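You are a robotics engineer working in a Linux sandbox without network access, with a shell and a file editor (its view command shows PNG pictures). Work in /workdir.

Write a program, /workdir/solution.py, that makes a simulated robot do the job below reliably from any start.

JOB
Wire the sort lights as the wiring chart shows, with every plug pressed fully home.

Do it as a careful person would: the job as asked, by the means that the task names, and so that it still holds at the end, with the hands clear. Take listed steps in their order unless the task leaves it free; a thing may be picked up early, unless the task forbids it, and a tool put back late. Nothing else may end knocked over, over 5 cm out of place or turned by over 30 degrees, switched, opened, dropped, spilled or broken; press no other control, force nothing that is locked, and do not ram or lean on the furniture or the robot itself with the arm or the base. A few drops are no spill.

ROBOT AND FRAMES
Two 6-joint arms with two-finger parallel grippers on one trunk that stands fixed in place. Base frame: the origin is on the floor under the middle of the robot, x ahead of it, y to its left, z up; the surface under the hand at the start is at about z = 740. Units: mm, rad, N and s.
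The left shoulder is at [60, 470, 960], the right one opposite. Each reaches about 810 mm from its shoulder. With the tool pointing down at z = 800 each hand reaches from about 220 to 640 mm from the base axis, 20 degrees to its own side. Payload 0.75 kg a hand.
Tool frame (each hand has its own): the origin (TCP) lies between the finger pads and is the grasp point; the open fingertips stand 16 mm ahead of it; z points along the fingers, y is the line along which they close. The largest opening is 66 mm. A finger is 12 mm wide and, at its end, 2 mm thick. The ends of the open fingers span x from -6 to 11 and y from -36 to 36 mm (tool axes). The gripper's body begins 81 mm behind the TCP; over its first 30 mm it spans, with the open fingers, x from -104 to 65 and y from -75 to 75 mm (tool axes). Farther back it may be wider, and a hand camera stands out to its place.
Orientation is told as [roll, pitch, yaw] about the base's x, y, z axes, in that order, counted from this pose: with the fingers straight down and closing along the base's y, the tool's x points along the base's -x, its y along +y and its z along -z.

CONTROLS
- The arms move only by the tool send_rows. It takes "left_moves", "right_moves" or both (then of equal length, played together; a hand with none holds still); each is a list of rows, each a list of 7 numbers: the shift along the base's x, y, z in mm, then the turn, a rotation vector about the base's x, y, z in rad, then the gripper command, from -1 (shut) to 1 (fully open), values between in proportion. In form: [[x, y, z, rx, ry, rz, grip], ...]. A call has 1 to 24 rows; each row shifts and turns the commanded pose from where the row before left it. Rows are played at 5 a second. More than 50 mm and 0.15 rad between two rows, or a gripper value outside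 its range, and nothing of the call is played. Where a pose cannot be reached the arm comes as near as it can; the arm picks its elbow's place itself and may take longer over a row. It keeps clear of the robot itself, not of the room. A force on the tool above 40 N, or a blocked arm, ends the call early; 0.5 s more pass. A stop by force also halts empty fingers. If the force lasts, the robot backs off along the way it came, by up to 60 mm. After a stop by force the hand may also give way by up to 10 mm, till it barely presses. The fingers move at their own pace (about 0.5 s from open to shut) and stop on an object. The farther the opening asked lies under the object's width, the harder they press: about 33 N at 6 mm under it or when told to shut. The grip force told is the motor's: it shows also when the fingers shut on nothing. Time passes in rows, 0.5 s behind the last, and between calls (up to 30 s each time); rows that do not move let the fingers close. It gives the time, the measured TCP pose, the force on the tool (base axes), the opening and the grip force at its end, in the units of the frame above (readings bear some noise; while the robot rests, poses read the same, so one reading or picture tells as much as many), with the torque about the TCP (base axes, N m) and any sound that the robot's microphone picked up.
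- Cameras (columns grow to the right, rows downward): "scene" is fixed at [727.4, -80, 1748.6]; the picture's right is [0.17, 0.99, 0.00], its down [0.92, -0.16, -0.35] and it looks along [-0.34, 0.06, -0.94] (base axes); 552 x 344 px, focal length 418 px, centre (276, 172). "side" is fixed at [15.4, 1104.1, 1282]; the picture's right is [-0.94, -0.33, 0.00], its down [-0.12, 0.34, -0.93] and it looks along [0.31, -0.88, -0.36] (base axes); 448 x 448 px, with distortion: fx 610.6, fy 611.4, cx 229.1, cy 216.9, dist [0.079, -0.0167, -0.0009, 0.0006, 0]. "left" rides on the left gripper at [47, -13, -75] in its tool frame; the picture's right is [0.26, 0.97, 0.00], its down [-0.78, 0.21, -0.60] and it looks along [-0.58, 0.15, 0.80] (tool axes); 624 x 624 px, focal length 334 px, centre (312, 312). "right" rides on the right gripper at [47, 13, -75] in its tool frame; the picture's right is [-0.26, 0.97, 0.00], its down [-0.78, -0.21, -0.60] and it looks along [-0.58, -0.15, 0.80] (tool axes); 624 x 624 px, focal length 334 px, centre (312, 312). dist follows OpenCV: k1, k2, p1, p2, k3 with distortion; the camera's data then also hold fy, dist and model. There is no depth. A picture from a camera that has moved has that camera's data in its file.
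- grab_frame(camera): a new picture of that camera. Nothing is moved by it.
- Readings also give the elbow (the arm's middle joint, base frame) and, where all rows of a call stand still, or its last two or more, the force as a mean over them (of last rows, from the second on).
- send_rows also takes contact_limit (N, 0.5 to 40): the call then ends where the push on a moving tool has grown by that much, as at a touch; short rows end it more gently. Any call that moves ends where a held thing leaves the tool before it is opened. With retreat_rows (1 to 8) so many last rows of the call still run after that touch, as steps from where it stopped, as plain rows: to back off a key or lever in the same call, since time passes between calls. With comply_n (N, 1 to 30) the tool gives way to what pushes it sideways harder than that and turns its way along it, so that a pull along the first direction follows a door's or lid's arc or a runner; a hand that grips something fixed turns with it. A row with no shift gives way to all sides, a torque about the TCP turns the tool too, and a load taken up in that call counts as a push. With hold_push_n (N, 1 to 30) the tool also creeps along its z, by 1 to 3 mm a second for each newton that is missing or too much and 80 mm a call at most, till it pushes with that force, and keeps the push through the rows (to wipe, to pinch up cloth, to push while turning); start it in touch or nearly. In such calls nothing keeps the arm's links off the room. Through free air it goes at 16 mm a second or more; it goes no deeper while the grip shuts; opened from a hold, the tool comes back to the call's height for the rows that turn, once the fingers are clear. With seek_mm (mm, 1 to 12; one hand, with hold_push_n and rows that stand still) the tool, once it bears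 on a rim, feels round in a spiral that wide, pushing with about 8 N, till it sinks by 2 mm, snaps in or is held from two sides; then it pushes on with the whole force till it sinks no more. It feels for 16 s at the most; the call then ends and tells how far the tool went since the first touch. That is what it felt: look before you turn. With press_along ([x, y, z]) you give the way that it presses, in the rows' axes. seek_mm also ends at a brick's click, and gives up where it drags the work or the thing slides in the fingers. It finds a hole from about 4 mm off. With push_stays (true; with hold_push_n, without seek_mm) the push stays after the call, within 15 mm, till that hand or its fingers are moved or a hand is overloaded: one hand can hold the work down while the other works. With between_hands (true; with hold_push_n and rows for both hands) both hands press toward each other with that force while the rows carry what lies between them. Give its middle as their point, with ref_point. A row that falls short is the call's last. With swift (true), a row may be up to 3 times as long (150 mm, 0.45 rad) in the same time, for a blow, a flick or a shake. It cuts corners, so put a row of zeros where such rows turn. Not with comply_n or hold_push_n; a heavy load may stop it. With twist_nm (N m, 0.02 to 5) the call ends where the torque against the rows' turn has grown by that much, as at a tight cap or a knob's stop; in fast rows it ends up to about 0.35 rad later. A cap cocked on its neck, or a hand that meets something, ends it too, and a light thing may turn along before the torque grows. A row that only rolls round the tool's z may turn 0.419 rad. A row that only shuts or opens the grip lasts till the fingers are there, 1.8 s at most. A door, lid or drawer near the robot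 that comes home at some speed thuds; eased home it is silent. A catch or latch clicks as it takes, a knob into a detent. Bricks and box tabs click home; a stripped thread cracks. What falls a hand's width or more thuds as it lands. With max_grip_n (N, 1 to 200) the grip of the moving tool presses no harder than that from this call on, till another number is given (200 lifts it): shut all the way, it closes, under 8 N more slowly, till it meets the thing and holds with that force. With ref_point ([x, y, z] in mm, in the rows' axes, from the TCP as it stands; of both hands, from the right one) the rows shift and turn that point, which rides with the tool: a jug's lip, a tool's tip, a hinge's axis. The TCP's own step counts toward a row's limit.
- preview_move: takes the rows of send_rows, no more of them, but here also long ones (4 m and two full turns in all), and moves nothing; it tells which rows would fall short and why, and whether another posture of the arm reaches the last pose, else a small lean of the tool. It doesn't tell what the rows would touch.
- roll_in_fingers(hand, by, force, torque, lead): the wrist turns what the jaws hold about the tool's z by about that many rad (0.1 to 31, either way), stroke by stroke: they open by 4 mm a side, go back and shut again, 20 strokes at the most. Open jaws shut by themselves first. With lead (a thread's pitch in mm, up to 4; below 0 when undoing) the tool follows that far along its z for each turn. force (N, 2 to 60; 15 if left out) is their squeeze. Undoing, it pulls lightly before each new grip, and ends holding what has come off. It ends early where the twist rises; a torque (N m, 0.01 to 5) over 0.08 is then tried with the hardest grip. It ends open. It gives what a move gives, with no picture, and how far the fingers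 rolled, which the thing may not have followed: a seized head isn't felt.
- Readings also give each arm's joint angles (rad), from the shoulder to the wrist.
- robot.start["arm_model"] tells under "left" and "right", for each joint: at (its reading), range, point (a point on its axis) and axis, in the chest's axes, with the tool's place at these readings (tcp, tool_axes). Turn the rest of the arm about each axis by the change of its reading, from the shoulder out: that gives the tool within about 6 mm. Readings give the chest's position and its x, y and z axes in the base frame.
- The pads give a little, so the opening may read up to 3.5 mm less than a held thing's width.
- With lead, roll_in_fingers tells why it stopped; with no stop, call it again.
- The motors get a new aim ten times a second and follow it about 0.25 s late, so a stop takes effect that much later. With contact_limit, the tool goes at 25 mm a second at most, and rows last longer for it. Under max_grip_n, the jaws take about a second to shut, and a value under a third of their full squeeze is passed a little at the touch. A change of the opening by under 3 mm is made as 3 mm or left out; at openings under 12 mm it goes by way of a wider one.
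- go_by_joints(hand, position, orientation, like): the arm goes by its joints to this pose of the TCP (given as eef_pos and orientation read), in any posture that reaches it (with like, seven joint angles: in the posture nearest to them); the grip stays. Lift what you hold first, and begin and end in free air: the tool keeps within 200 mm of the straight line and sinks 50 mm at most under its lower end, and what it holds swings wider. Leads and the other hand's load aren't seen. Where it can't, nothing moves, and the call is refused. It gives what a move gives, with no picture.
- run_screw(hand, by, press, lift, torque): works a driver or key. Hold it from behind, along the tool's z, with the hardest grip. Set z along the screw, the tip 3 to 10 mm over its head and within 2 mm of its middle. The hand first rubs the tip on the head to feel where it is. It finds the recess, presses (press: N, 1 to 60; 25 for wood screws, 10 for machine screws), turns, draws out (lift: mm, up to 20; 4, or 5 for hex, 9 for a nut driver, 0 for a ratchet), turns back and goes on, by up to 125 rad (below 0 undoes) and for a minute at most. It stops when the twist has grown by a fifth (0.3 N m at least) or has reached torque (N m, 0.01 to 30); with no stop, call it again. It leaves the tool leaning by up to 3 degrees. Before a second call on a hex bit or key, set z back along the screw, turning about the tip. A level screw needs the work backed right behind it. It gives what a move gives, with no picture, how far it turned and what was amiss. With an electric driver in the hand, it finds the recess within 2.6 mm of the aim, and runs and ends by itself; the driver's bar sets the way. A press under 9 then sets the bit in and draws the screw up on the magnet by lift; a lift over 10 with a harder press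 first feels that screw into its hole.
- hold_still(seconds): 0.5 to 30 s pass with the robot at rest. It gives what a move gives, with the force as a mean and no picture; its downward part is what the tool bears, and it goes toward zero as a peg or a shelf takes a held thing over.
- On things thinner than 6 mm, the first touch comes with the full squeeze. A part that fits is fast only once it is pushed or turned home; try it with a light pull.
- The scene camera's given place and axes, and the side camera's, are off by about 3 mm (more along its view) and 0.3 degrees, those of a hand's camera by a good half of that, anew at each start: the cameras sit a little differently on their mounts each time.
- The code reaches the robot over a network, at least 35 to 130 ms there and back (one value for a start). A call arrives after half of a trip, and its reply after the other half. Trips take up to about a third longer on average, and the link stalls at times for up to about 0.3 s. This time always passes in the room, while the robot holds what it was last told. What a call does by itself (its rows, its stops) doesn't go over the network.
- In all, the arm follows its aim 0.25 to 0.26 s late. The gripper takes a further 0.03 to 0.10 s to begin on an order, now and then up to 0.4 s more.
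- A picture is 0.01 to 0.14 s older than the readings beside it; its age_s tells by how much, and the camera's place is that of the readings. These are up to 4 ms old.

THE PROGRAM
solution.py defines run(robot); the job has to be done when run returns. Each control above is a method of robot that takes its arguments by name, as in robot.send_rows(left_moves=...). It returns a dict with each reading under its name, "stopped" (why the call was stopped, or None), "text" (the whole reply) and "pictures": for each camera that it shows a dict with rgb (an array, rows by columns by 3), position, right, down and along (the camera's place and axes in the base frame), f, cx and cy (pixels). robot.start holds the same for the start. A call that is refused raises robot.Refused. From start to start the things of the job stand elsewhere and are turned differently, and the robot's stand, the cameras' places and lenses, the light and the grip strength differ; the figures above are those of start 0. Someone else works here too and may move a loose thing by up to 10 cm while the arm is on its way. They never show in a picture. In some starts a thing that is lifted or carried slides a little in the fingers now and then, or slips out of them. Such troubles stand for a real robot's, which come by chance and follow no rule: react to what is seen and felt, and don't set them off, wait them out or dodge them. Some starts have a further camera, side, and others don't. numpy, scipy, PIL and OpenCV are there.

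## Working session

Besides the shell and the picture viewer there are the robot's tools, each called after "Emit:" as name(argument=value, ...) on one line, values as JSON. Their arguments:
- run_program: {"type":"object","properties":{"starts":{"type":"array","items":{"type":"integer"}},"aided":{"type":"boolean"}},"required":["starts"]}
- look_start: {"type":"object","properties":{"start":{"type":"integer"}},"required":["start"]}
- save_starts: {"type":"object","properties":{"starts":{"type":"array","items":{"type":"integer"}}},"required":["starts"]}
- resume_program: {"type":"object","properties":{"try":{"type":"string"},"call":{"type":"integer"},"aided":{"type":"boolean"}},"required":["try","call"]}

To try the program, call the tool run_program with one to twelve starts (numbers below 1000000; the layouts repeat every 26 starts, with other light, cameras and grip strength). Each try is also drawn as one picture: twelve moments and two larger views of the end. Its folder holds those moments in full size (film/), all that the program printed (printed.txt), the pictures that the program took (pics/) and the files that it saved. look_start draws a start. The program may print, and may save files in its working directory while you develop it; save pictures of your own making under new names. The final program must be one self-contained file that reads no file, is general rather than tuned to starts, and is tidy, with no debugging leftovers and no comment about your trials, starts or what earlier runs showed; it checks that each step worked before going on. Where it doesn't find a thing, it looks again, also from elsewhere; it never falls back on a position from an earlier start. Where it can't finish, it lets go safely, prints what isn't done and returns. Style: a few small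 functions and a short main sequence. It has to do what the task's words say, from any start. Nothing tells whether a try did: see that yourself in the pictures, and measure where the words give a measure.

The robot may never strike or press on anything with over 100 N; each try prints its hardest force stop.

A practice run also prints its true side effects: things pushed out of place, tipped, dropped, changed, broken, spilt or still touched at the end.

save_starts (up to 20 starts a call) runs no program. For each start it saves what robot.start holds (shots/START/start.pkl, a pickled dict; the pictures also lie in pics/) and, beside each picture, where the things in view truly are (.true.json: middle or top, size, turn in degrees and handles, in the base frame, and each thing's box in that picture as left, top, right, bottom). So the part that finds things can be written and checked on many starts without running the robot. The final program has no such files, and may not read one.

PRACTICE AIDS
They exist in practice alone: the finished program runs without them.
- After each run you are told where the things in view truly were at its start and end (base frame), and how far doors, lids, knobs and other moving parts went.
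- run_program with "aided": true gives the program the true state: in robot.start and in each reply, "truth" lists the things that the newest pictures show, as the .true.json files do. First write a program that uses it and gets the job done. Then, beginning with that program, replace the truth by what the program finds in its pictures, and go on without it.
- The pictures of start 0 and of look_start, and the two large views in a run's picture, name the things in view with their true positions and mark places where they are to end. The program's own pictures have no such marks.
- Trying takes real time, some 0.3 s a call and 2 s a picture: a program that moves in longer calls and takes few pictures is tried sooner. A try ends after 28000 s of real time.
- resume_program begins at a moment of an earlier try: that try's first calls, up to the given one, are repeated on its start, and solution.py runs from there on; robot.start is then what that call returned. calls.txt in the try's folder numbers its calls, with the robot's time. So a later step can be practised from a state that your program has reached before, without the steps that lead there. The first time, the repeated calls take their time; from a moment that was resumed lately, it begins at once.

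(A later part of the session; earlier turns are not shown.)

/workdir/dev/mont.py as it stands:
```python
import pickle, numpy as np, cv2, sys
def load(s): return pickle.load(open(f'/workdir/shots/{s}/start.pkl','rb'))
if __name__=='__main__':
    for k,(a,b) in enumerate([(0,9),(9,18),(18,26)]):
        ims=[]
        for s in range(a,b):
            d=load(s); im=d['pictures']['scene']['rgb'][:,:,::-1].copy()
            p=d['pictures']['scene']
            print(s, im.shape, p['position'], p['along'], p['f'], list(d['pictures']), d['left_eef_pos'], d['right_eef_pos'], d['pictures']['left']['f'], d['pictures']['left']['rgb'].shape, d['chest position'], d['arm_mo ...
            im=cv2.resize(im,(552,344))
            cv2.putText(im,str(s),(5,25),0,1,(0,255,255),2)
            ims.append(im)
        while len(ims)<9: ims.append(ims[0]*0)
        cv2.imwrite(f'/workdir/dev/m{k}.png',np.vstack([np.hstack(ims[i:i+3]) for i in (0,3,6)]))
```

View /workdir/dev/m0.png

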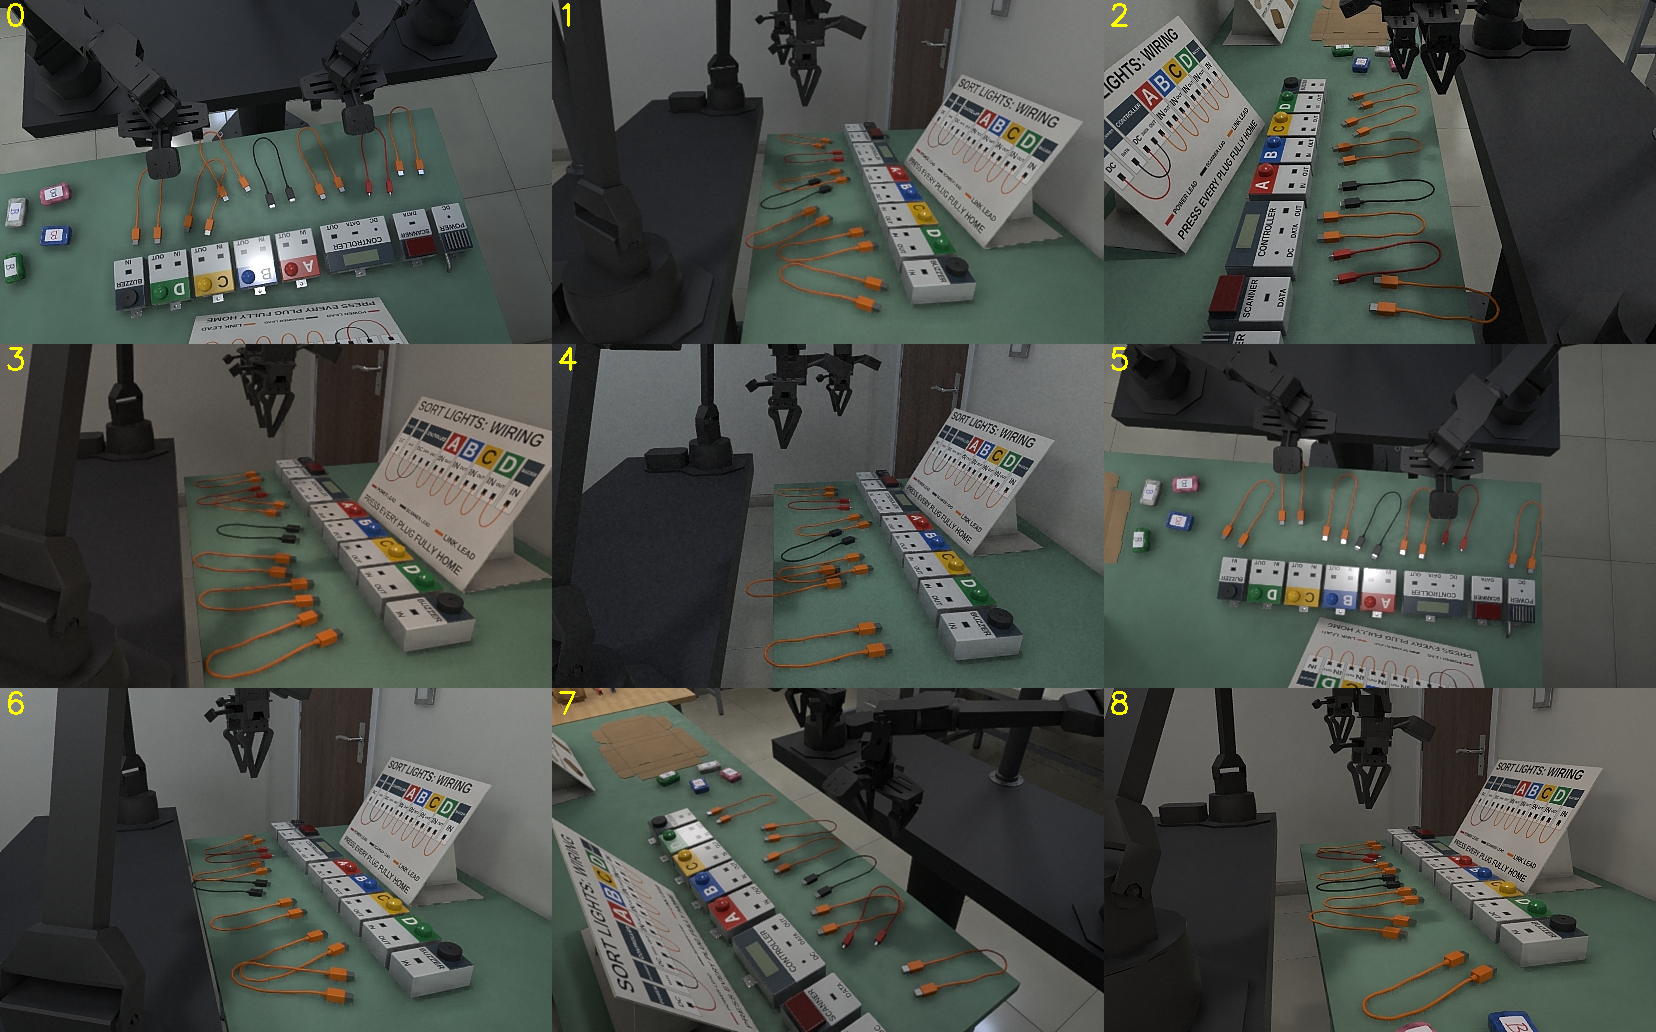

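View /workdir/dev/m1.png

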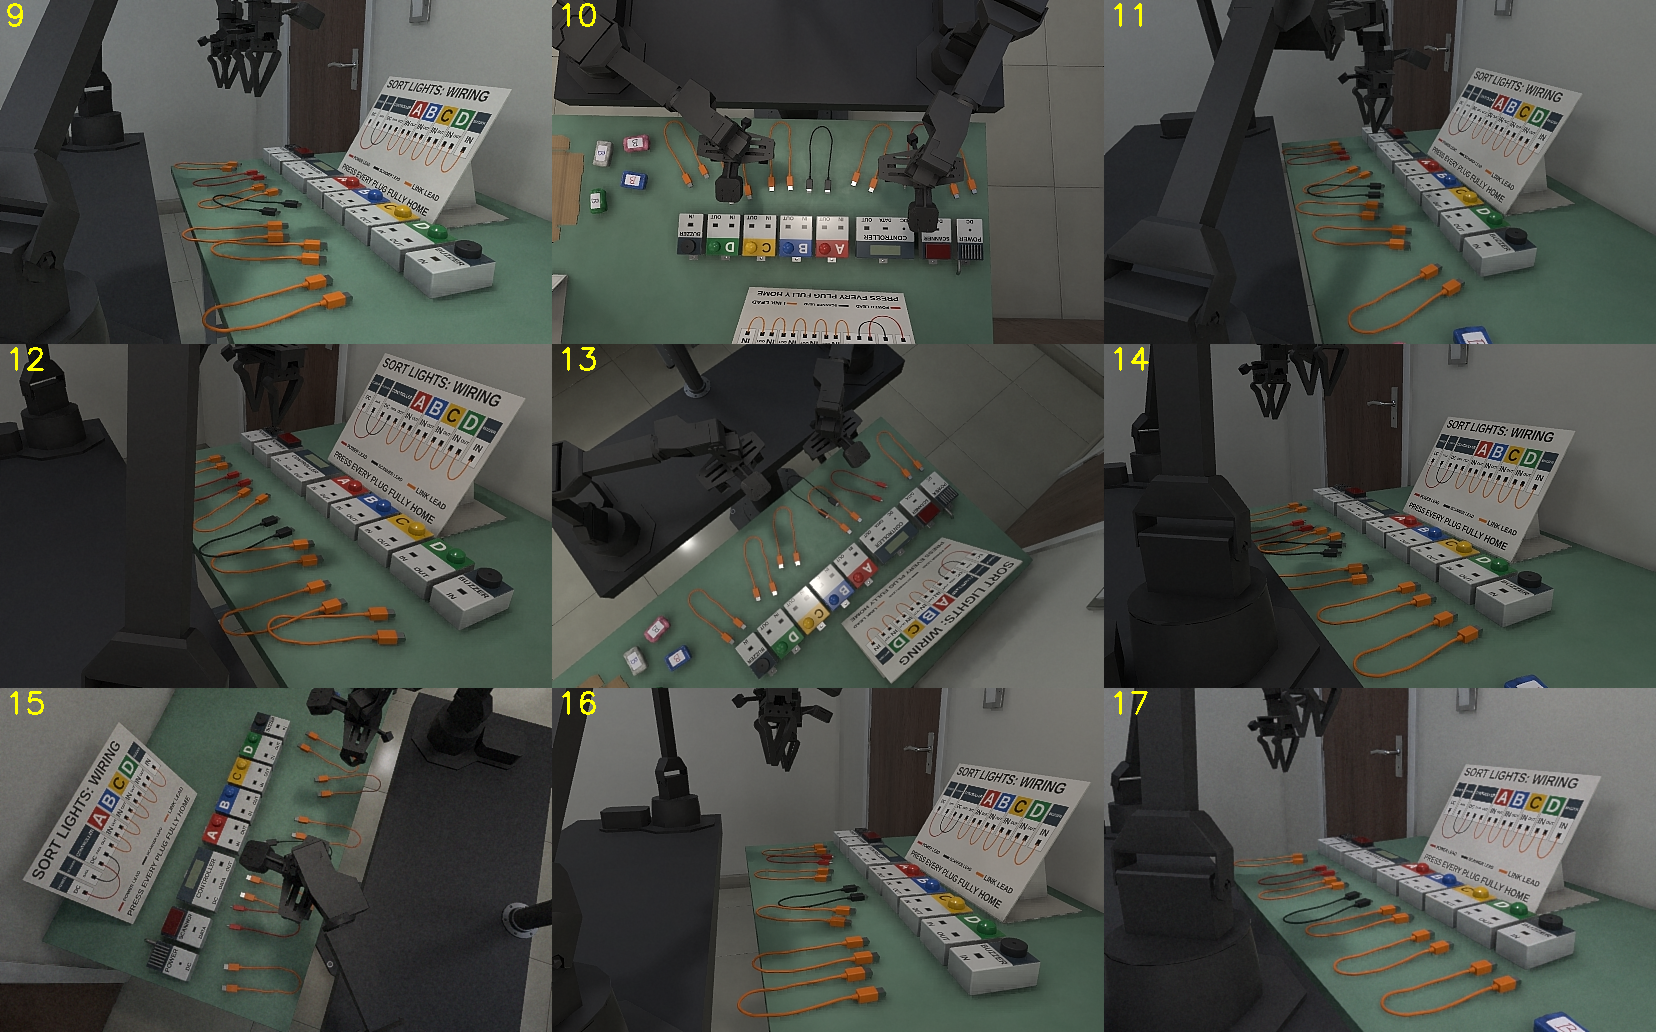

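View /workdir/dev/m2.png

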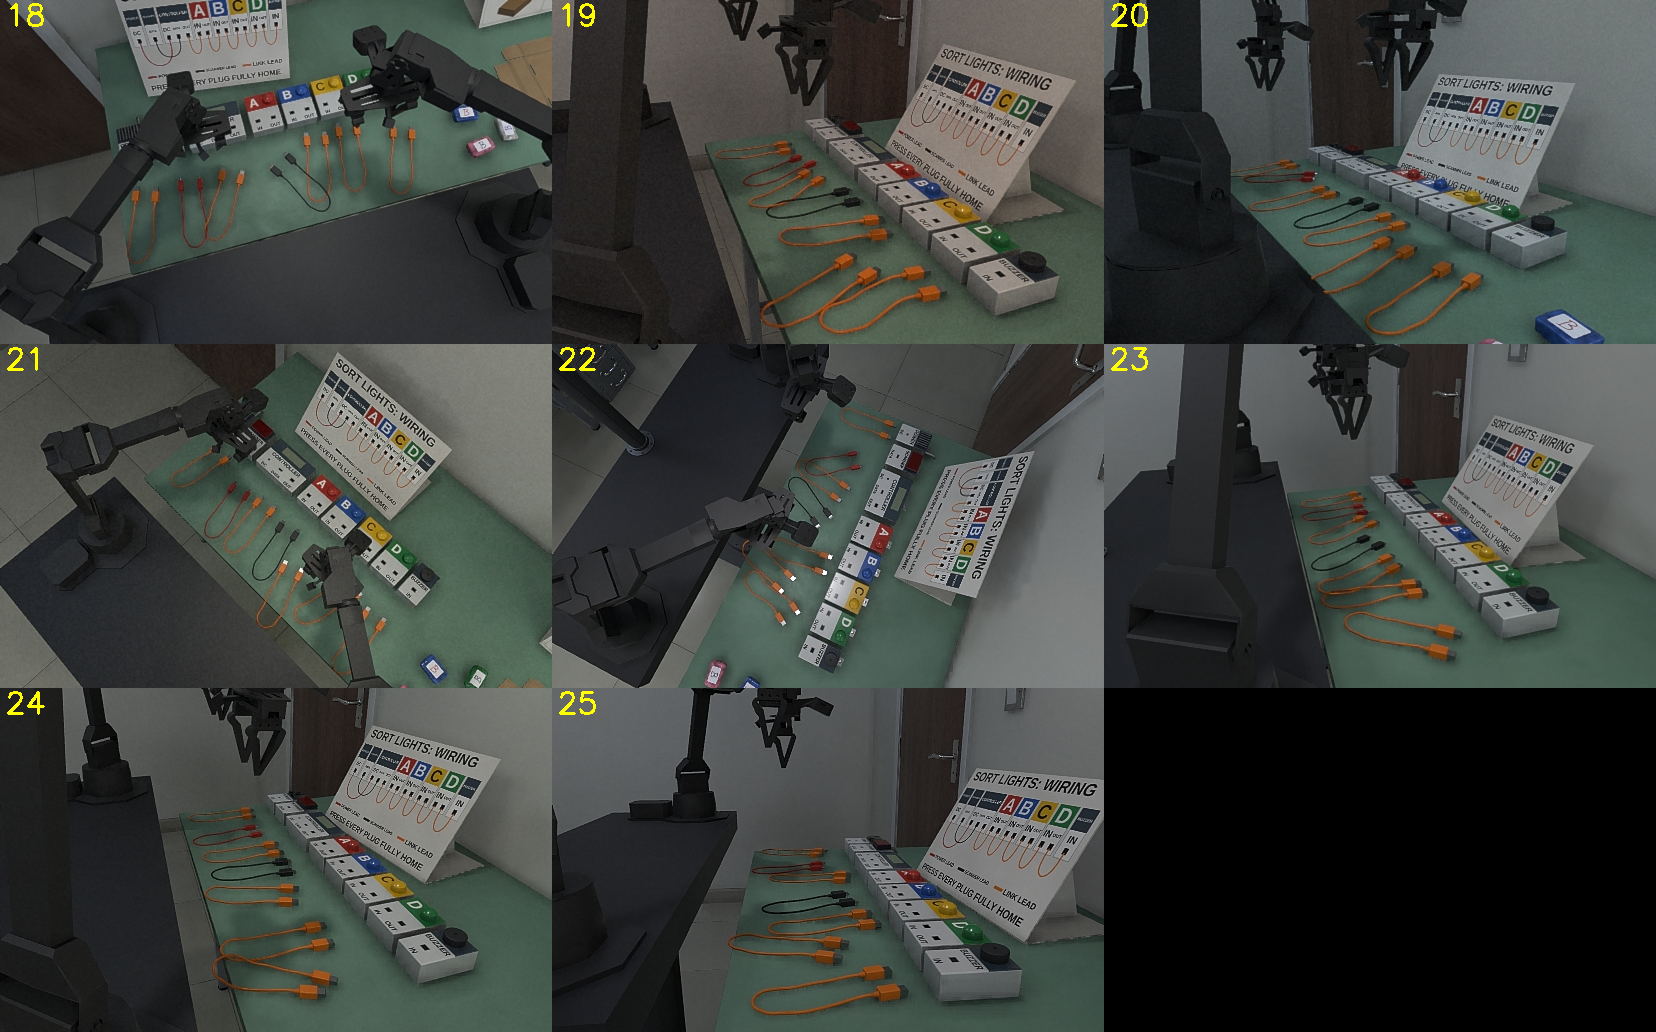

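```bash
cd /workdir; python3 - <<'EOF'
import json,glob
for s in range(26):
    seen={}
    for c in ['scene','left','right','side']:
        for t in json.load(open(f'shots/{s}/pics/000_{c}.true.json'))['things']:
            seen[(t['name'],tuple(t['centre']))]=t
    pl=sorted([t for t in seen.values() if 'plug' in t['name']],key=lambda t:-t['centre'][1])
    print(s,set(t['name'] for t in seen.values() if 'plug' not in t['name'] and 'lead' not in t['name']),' '.join(f"{t['name'][0]}({t['centre'][0]:.0f},{t['centre'][1]:.0f},{t['centre'][2]-740:.0f};{t['yaw']:.0f},{t['tilt']})" for t in pl), set(tuple(t['size']) for t in pl) if s<4 else '')
EOF
```

```text
0 set() l(408,353,7;-96,90) l(403,302,7;-96,90) p(450,263,6;-98,90) p(443,211,6;-98,90) l(420,139,7;-79,90) l(430,88,7;-79,90) s(425,13,6;-82,90) s(432,-39,6;-82,90) l(379,-95,7;-70,90) l(395,-153,10;-72,85) {(17.0, 14.0, 49.0), (18.0, 13.0, 47.0), (13.0, 13.0, 48.0)}
1 set() l(404,333,7;-124,90) l(375,290,7;-124,90) p(429,230,6;-92,90) p(428,178,6;-92,90) l(407,91,7;-77,90) l(418,40,7;-77,90) s(341,36,7;-59,89) s(367,-9,6;-60,90) l(321,-110,7;-58,90) l(349,-154,7;-58,90) {(17.0, 14.0, 49.0), (18.0, 13.0, 47.0), (13.0, 13.0, 48.0)}
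2 set() l(378,328,7;-96,90) l(372,276,7;-96,90) p(440,267,6;-77,90) p(452,216,6;-77,90) l(474,176,7;-84,90) l(479,124,7;-84,90) s(439,84,6;-81,90) s(446,33,6;-81,90) l(452,-51,7;-73,90) l(467,-101,7;-73,90) {(17.0, 14.0, 49.0), (18.0, 13.0, 47.0), (13.0, 13.0, 48.0)}
3 set() l(397,444,7;-84,90) l(403,392,7;-84,90) p(388,320,6;-79,90) p(395,268,7;-77,89) l(427,186,7;-125,90) l(396,144,7;-125,90) s(424,49,6;-115,90) s(402,1,6;-115,90) l(372,-77,7;-113,90) l(351,-125,7;-113,90) {(17.0, 14.0, 49.0), (18.0, 13.0, 47.0), (13.0, 13.0, 48.0)}
4 set() l(433,449,7;-98,90) l(425,398,7;-98,90) p(461,340,6;-99,90) p(453,289,6;-99,90) l(470,218,7;-73,90) l(485,168,7;-73,90) s(403,132,6;-60,90) s(429,87,6;-60,90) l(427,5,7;-81,90) l(435,-47,7;-81,90) 
5 set() l(482,558,7;-101,90) l(472,507,7;-101,90) p(439,372,6;-104,90) p(426,322,6;-104,90) l(464,261,7;-97,90) l(457,209,7;-97,90) s(474,138,6;-112,90) s(454,90,6;-112,90) l(440,46,7;-96,90) l(434,-6,7;-96,90) 
6 set() l(395,482,7;-65,90) l(416,435,7;-65,90) p(410,358,6;-92,90) p(409,306,6;-92,90) l(367,257,7;-83,90) l(371,204,7;-83,90) s(351,135,6;-118,90) s(327,89,6;-118,90) l(380,23,7;-84,90) l(386,-29,7;-84,90) 
7 set() l(400,301,7;-109,90) l(383,252,7;-109,90) p(385,161,6;-69,90) p(442,128,6;-64,90) l(457,84,8;-106,87) l(437,32,7;-104,90) s(398,-12,6;-89,90) s(399,-64,6;-89,90) l(432,-132,7;-91,90) l(431,-184,7;-91,90) 
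8 set() l(467,462,7;-83,90) l(473,411,7;-83,90) p(442,318,6;-126,90) p(420,276,6;-126,90) l(446,218,7;-82,90) l(453,166,7;-82,90) s(436,119,6;-92,90) s(434,67,6;-92,90) l(448,17,7;-91,90) l(447,-35,7;-91,90) 
9 set() l(423,469,7;-120,90) l(397,424,7;-120,90) p(453,366,6;-85,90) p(457,314,6;-85,90) l(434,231,7;-73,90) l(455,183,7;-75,89) s(469,94,6;-125,90) s(409,64,6;-127,90) l(398,-14,7;-107,90) l(383,-64,7;-107,90) 
10 set() l(381,542,7;-74,90) l(395,492,7;-74,90) p(377,407,6;-98,90) p(370,355,6;-98,90) l(382,263,7;-109,90) l(366,214,7;-109,90) s(388,135,6;-92,90) s(387,83,6;-92,90) l(381,28,7;-86,90) l(384,-24,7;-86,90) 
11 set() l(368,504,7;-91,90) l(367,452,7;-91,90) p(372,415,6;-90,90) p(372,363,6;-90,90) l(374,261,7;-63,90) l(398,215,7;-63,90) s(405,136,6;-107,90) s(388,86,6;-106,90) l(370,36,7;-115,90) l(348,-11,7;-115,90) 
12 set() l(427,396,7;-92,90) l(425,344,7;-92,90) p(429,283,6;-82,90) p(436,231,6;-82,90) l(416,185,7;-65,90) l(438,138,7;-65,90) s(410,45,6;-83,90) s(416,-7,6;-84,90) l(426,-61,7;-107,90) l(414,-112,7;-105,90) 
13 set() l(471,396,7;-95,90) l(466,344,7;-95,90) p(439,254,6;-63,90) p(463,207,6;-63,90) l(463,112,7;-83,90) s(375,92,6;-79,90) l(470,60,7;-83,90) s(384,41,6;-79,90) l(439,-119,7;-121,90) l(412,-163,7;-121,90) 
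14 set() l(404,325,7;-82,90) l(412,273,7;-82,90) p(361,163,6;-84,90) p(367,111,6;-84,90) l(392,72,7;-84,90) l(407,20,7;-86,90) s(386,-30,7;-122,89) s(355,-72,6;-123,90) l(370,-169,7;-107,90) l(355,-219,7;-107,90) 
15 set() l(417,385,7;-74,90) l(431,335,7;-74,90) p(463,237,6;-79,90) p(472,185,6;-79,90) l(457,148,7;-89,90) l(459,96,7;-89,90) s(429,23,6;-64,90) s(451,-24,6;-64,90) l(380,-69,7;-82,90) l(388,-121,7;-82,90) 
16 set() l(469,459,7;-93,90) l(467,407,7;-93,90) p(470,350,6;-112,90) p(450,302,6;-112,90) l(435,230,7;-109,90) l(418,181,7;-109,90) s(468,100,6;-84,90) s(470,49,6;-88,90) l(423,-14,7;-112,90) l(401,-61,7;-116,90) 
17 set() l(451,319,7;-108,90) l(434,270,7;-108,90) p(461,176,6;-91,90) p(462,125,6;-94,90) l(441,66,7;-93,90) l(441,22,7;-96,90) s(439,-53,6;-75,90) s(438,-103,6;-78,90) l(464,-165,7;-96,90) l(463,-214,7;-98,90) 
18 set() l(396,391,7;-107,90) l(381,341,7;-107,90) p(391,270,6;-97,90) p(382,219,6;-97,90) l(391,154,7;-117,90) l(368,108,7;-120,90) s(363,9,6;-57,90) s(387,-39,7;-61,89) l(427,-98,7;-102,90) l(416,-149,7;-100,90) 
19 set() l(436,380,7;-97,90) l(430,329,7;-97,90) p(440,275,6;-66,90) p(461,227,6;-66,90) l(429,177,7;-60,90) l(445,130,7;-58,90) s(473,62,6;-88,90) s(475,10,6;-91,90) l(480,-71,7;-101,90) l(470,-122,7;-101,90) 
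20 set() l(449,352,7;-88,90) l(451,300,7;-88,90) p(462,199,6;-120,90) p(436,155,6;-120,90) l(427,59,7;-88,90) l(429,7,7;-88,90) s(460,-61,6;-80,90) s(469,-112,6;-80,90) l(460,-178,7;-93,90) l(457,-230,7;-93,90) 
21 set() l(474,504,7;-99,90) l(466,453,7;-99,90) p(417,367,6;-76,90) p(430,317,6;-76,90) l(440,277,7;-81,90) l(448,225,7;-81,90) s(430,171,6;-77,90) s(442,120,6;-77,90) l(347,76,7;-71,90) l(364,27,7;-71,90) 
22 set() l(484,455,7;-89,90) l(485,403,7;-89,90) p(411,293,6;-55,90) p(440,251,6;-55,90) l(432,173,7;-102,89) l(420,122,7;-102,90) s(420,64,6;-119,90) s(394,18,6;-119,90) l(472,-68,7;-84,90) l(477,-119,7;-84,90) 
23 set() l(403,441,7;-85,90) l(408,390,7;-85,90) p(391,329,6;-89,90) p(392,277,6;-89,90) l(371,234,7;-63,90) l(394,187,7;-63,90) s(350,106,6;-62,90) s(375,60,6;-62,90) l(373,-9,7;-67,90) l(376,-56,7;-61,90) 
24 set() l(448,433,7;-97,90) l(441,382,7;-97,90) p(427,298,6;-85,90) p(431,247,6;-85,90) l(447,175,7;-94,90) l(444,123,7;-94,90) s(447,76,6;-97,90) s(441,24,6;-97,90) l(421,-44,7;-112,90) l(402,-92,7;-112,90) 
25 set() l(445,343,7;-109,90) l(428,294,7;-109,90) p(425,196,6;-81,90) p(420,153,6;-82,90) l(478,91,7;-96,90) l(468,40,7;-102,90) s(450,-58,6;-77,90) s(461,-109,6;-77,90) l(475,-174,7;-84,90) l(481,-225,7;-83,90) 
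```

```bash
cd /workdir; python3 - <<'EOF'
import sys; sys.path.insert(0,'dev')
from mont import *
ims=[]
for s in (7,21,8):
    d=load(s)
    ims.append(np.vstack([d['pictures'][c]['rgb'][:,:,::-1] for c in ('left','right')]))
im=np.hstack(ims)
im=(255*(im/255.)**0.7).astype(np.uint8)
cv2.imwrite('dev/a.png',im)
EOF
```

```text
(no output)
```

View /workdir/dev/a.png

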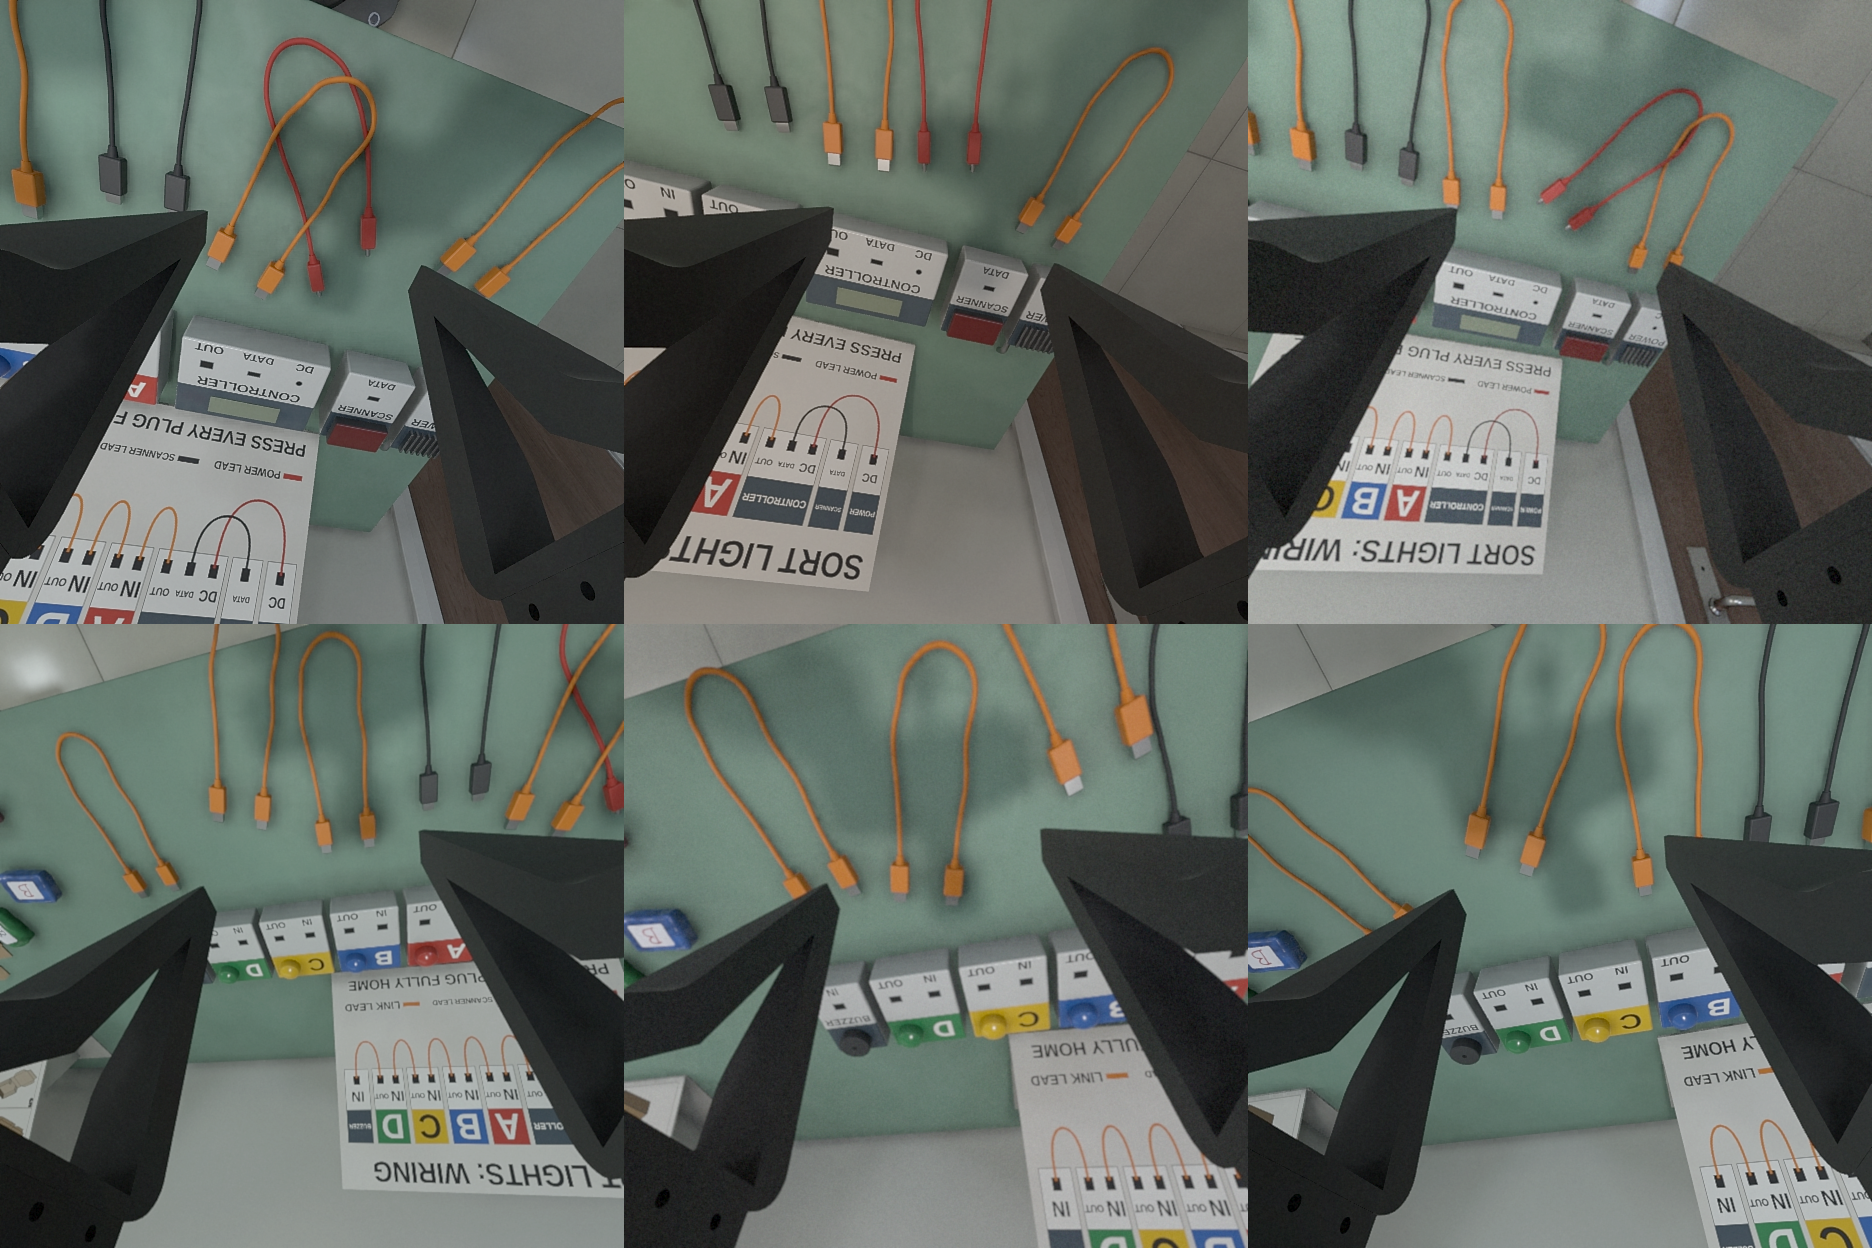

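```bash
cd /workdir; cat > dev/base.py <<'EOF'
import numpy as np, cv2, time, pickle
from scipy.spatial.transform import Rotation as Rot
R0=np.diag([-1.,1,-1])
def rv(v): return Rot.from_rotvec(v).as_matrix()
def lg(R): return Rot.from_matrix(R).as_rotvec()
def ori(e): return Rot.from_euler('xyz',e).as_matrix()@R0
def T(yaw=0,tilt=0,roll=0):
    return rv([0,0,np.radians(yaw)])@rv([0,-np.radians(tilt),0])@R0@rv([0,0,np.radians(roll)])
class B:
    def __init__(s,robot):
        s.r=robot; s.last=robot.start; s.grip={'left':1.,'right':1.}; s.log=[]; s.t0=time.time()
    def pose(s,h): return np.array(s.last[h+'_eef_pos'],float),ori(s.last[h+'_orientation'])
    def note(s,tag,r):
        s.log.append((tag,{k:(v if k!='pictures' else {c:dict(p) for c,p in v.items()}) for k,v in r.items()}))
    def call(s,name,**kw):
        t=time.time(); r=getattr(s.r,name)(**kw)
        if 'left_eef_pos' in r: s.last=r
        s.dt=time.time()-t
        return r
    def rows(s,h,p,R,grip=None,step=30,ang=0.12,n=None):
        p0,Ra=s.pose(h); d=np.array(p)-p0; w=lg(R@Ra.T)
        if grip is not None: s.grip[h]=grip
        n=n or max(1,int(np.ceil(max(np.linalg.norm(d)/step,np.linalg.norm(w)/ang))))
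        return [[*map(float,d/n),*map(float,w/n),float(s.grip[h])] for _ in range(n)]
    def go(s,h,p,R,grip=None,step=30,ang=0.12,n=None,**kw):
        rows=s.rows(h,p,R,grip,step,ang,n)
        for i in range(0,len(rows),24):
            r=s.call('send_rows',**{h+'_moves':rows[i:i+24]},**kw)
            if r['stopped']: break
        q,Q=s.pose(h)
        print(h,'go',np.round(p),'err',np.round(q-p,1),np.round(np.degrees(lg(Q@R.T)),1),'F',r[h+'_force'],r['stopped'],'t',r['time_s'],'real %.1f'%s.dt,list(r.get('pictures',{})))
        return r
    def snap(s,cam,tag=''):
        r=s.call('grab_frame',camera=cam)
        m=dict(s.last); m.update(r); s.note(tag,m)
        return r['pictures'][cam]
    def save(s): pickle.dump(s.log,open('log.pkl','wb'))
EOF
cat dev/base.py > solution.py; cat >> solution.py <<'EOF'
def run(robot):
    import os; print(os.getcwd(), os.listdir('.'), os.path.exists('/workdir/dev'))
    b=B(robot)
    r=b.go('left',[400,250,950],T(0,0)); print(r['text'])
    r=robot.grab_frame(camera='left'); print(r['text'],list(r))
    for h,ys in (('left',(380,280,180,80)),('right',(-250,-150,-50))):
        for y in ys:
            b.go(h,[450,y,880],T(0,0)); b.snap(h,'row')
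        b.go(h,[330,300 if h=='left' else -300,950],T(0,0))
    b.go('left',[400,235,800],T(0,0)); b.snap('left','plug')
    b.go('left',[440,237,780],T(0,0)); b.snap('left','plug')
    b.go('left',[420,113,780],T(0,0)); b.snap('left','plug')
    b.go('left',[420,-13,790],T(0,15)); b.snap('left','plug')
    b.go('left',[420,113,850],T(0,0));
    r=robot.preview_move(left_moves=[[200,-100,0,0,0,0,1]]); print(r['text'])
    b.save()
EOF
```

```text
(no output)
```

Emit:
run_program(starts=[0])

```text
start 0: the program ran to its end; ended at 26 s after 28 calls; force stops 0; side effects: none; picture: runs/003_start0/film.png
truly, at the start (base frame, mm): power lead middle [345.0, 251.0, 743.0]; power plug middle [450.0, 263.0, 746.0], turned -98.0 degrees; power plug middle [443.0, 211.0, 746.0], turned -98.0 degrees; scanner lead middle [327.0, -27.0, 743.0]; scanner plug middle [425.0, 13.0, 746.0], turned -82.0 degrees; scanner plug middle [432.0, -39.0, 746.0], turned -82.0 degrees; link lead middle [302.0, 339.0, 743.0]; link plug middle [408.0, 353.0, 747.0], turned -96.0 degrees; link plug middle [403.0, 302.0, 747.0], turned -96.0 degrees; link lead middle [323.0, 94.0, 743.0]; link plug middle [420.0, 139.0, 747.0], turned -79.0 degrees; link plug middle [430.0, 88.0, 747.0], turned -79.0 degrees; link lead middle [288.0, -156.0, 745.0]; link plug middle [379.0, -95.0, 747.0], turned -70.0 degrees; link plug middle [395.0, -153.0, 750.0], turned -72.0 degrees; link lead middle [366.0, -184.0, 743.0]
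truly, at the end (base frame, mm): power lead middle [345.0, 251.0, 743.0]; power plug middle [450.0, 263.0, 746.0], turned -98.0 degrees; power plug middle [443.0, 211.0, 746.0], turned -98.0 degrees; scanner lead middle [327.0, -27.0, 743.0]; scanner plug middle [425.0, 13.0, 746.0], turned -82.0 degrees; scanner plug middle [432.0, -39.0, 746.0], turned -82.0 degrees; link lead middle [302.0, 339.0, 743.0]; link plug middle [408.0, 353.0, 747.0], turned -96.0 degrees; link plug middle [403.0, 302.0, 747.0], turned -96.0 degrees; link lead middle [323.0, 94.0, 743.0]; link plug middle [420.0, 139.0, 747.0], turned -79.0 degrees; link plug middle [430.0, 88.0, 747.0], turned -79.0 degrees; link lead middle [288.0, -156.0, 745.0]; link plug middle [379.0, -95.0, 747.0], turned -70.0 degrees; link plug middle [395.0, -153.0, 750.0], turned -72.0 degrees; link lead middle [366.0, -184.0, 743.0]
r [-1.1 -1.6 -5.4] [0.2 1.1 0.2] F [8.2, -6.0, -0.1] None t 1.8 real 1.5 []
time_s: 1.8
left_eef_pos: [398.9, 248.4, 944.6]
left_orientation: [0.003, 0.019, 0.004]
left_force: [8.2, -6.0, -0.1]
left_ft_torque: [0.18, 0.18, -0.01]
left_opening: 65.9
left_grip_force: 0.1
left_joint angles: [0.576, 0.222, 0.0, 1.672, 0.009, 1.265, 0.574]
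left_elbow: [164.0, 403.0, 1240.0]
right_eef_pos: [364.8, -204.0, 1020.4]
right_orientation: [-0.005, 0.01, 0.002]
right_force: [-0.6, 0.1, -0.9]
right_ft_torque: [0.1, -0.15, 0.02]
right_opening: 65.9
right_grip_force: 0.0
right_joint angles: [0.716, 0.166, 0.0, 1.491, 0.003, 1.497, 0.714]
right_elbow: [142.0, -398.8, 1246.1]
left joints allow a turn about the tool's z of: [3.491, -2.443]
chest position: [-0.2, -0.2, 960.0]
chest axes: [[1.0, 0.0, 0.0], [0.0, 1.0, 0.0], [0.0, 0.0, 1.0]]
taken ['stopped', 'text', 'taken', 'pictures']
left go [450 380 880] err [ 1.1 -1.3 14.2] [-1.  -1.2 -0.2] F [1.7, -0.7, 3.5] None t 3.6 real 1.3 []
left go [450 280 880] err [-2.4  4.8 -3.8] [-0.2 -0.1 -0.2] F [-8.2, 4.5, -0.9] None t 5.0 real 1.1 []
left go [450 180 880] err [-0.5  0.9 -2.3] [ 0.1  0.2 -0.2] F [-9.2, 6.9, -0.6] None t 6.5 real 1.1 []
left go [450  80 880] err [-1.5 -0.5 -3.5] [0.2 0.  0.5] F [-11.0, 11.0, -1.5] None t 8.0 real 1.4 []
left go [330 300 950] err [ 6.5 -4.6  0.8] [ 0.3  0.3 -0. ] F [6.8, -4.1, 0.0] None t 10.5 real 1.9 []
right go [ 450 -250  880] err [ 0.2 -0.6  7.9] [ 0.4 -0.4 -0.1] F [-0.4, 0.4, 3.4] None t 12.2 real 1.5 []
right go [ 450 -150  880] err [-1.8 -2.7 -6.8] [-0.3  0.1  0. ] F [-7.6, -7.2, -0.9] None t 13.9 real 1.1 []
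right go [450 -50 880] err [ 0.4 -0.7 -3.4] [-0.5  0.3  0.1] F [-9.6, -10.8, -0.8] None t 15.3 real 1.1 []
right go [ 330 -300  950] err [3.2 6.4 0.5] [ 0.1  0.1 -0.1] F [5.9, 4.1, -0.8] None t 17.9 real 2.0 []
left go [400 235 800] err [-6.7  7.1  6.4] [-0.1  0.1 -0.2] F [-5.8, 4.6, 1.0] None t 19.7 real 1.6 []
left go [440 237 780] err [-2.2 -2.1 -1.9] [-0.4 -0.6 -0.1] F [-7.7, 4.3, 0.9] None t 20.7 real 0.7 []
left go [420 113 780] err [ 3.   1.9 -1.8] [ 0.1 -0.4  0. ] F [-7.8, 7.4, 1.5] None t 22.5 real 1.4 []
left go [420 -13 790] err [ 2.2  0.  -3. ] [ 0.3  0.6 -0.3] F [-8.8, 13.5, 1.6] None t 24.1 real 1.1 []
left go [420 113 850] err [ -1.5  -4.5 -14.7] [1.1 0.4 0.5] F [7.2, -8.2, -2.7] None t 25.8 real 1.4 []
left hand would fall short: row 1 (row 1: joint 2 at its end (1 is at the shoulder); short by 129.0 mm and 0.0 rad; no clear posture reaches the last pose from here)
```

```bash
cd /workdir; ls -R runs/003_start0 | head -60; head -3 runs/003_start0/printed.txt; cat runs/003_start0/calls.txt | head -8
```

```text
runs/003_start0:
calls.txt
film
film.png
log.pkl
pics
printed.txt
solution.py

runs/003_start0/film:
00_0s.png
01_0s.png
02_5s.png
03_5s.png
04_10s.png
05_10s.png
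06_18s.png
07_18s.png
08_24s.png
09_24s.png
10_26s.png
11_26s.png

runs/003_start0/pics:
000_left.json
000_left.png
000_right.json
000_right.png
000_scene.json
000_scene.png
000_side.json
000_side.png
002_left.json
002_left.png
004_left.json
004_left.png
007_left.json
007_left.png
009_left.json
009_left.png
011_left.json
011_left.png
015_right.json
015_right.png
017_right.json
017_right.png
019_right.json
019_right.png
023_left.json
023_left.png
025_left.json
025_left.png
027_left.json
027_left.png
030_left.json
030_left.png
/workdir/runs/003_start0 ['.link', 'solution.py', 'printed.txt', 'pics'] True
left go [400 250 950] err [-1.1 -1.6 -5.4] [0.2 1.1 0.2] F [8.2, -6.0, -0.1] None t 1.8 real 1.5 []
time_s: 1.8
1 1.8 s send_rows
2 1.8 s grab_frame
3 3.6 s send_rows
4 3.7 s grab_frame
5 5.0 s send_rows
6 5.1 s grab_frame
7 6.5 s send_rows
8 6.5 s grab_frame
```

View /workdir/runs/003_start0/film.png

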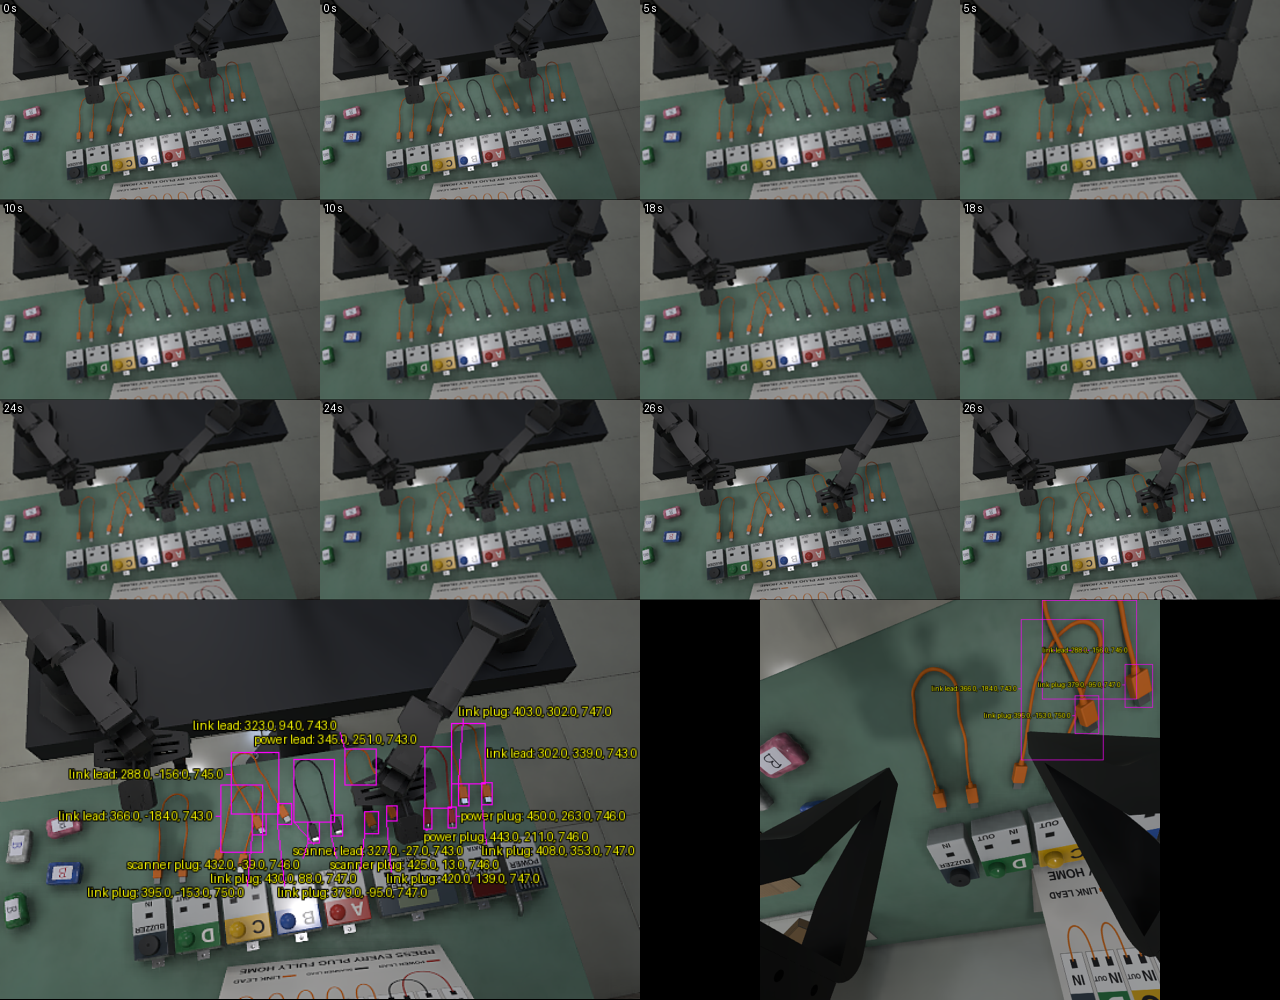

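```bash
cd /workdir; cat > dev/v.py <<'EOF'
import sys,cv2,numpy as np,glob
# usage: v.py run ids... [-c cols] [-s size]
a=sys.argv[1:]; cols=3; size=624; out='/workdir/dev/a.png'; crop=None
while a and a[0].startswith('-'):
    k=a.pop(0); v=a.pop(0)
    if k=='-c': cols=int(v)
    if k=='-s': size=int(v)
    if k=='-o': out='/workdir/dev/'+v
    if k=='-r': crop=list(map(int,v.split(',')))
run=glob.glob(f'/workdir/runs/{a[0]}*')[0]; ims=[]
fs=[]
for i in a[1:]:
    if '-' in i:
        lo,hi=map(int,i.split('-')); fs+=[f for f in sorted(glob.glob(f'{run}/pics/*.png'),key=lambda f:int(f.split('/')[-1].split('_')[0])) if lo<=int(f.split('/')[-1].split('_')[0])<=hi]
    else: fs+=sorted(glob.glob(f'{run}/pics/{int(i):03d}_*.png'))
for f in fs:
    im=cv2.imread(f)
    if crop and im.shape[0]==624: im=im[crop[1]:crop[3],crop[0]:crop[2]]
    im=(255*(im/255.)**0.7).astype(np.uint8)
    k=size/max(im.shape[:2]); im=cv2.resize(im,None,fx=k,fy=k,interpolation=cv2.INTER_CUBIC if k>1 else cv2.INTER_AREA)
    c=np.zeros((size,size,3),np.uint8); c[:im.shape[0],:im.shape[1]]=im[:size,:size]
    cv2.putText(c,f.split('/')[-1][:-4],(5,18),0,0.6,(0,255,255),2); ims.append(c)
while len(ims)%cols: ims.append(ims[0]*0)
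cv2.imwrite(out,np.vstack([np.hstack(ims[i:i+cols]) for i in range(0,len(ims),cols)]))
EOF
python3 dev/v.py 003 7 11 17 25 27 30
```

```text
(no output)
```

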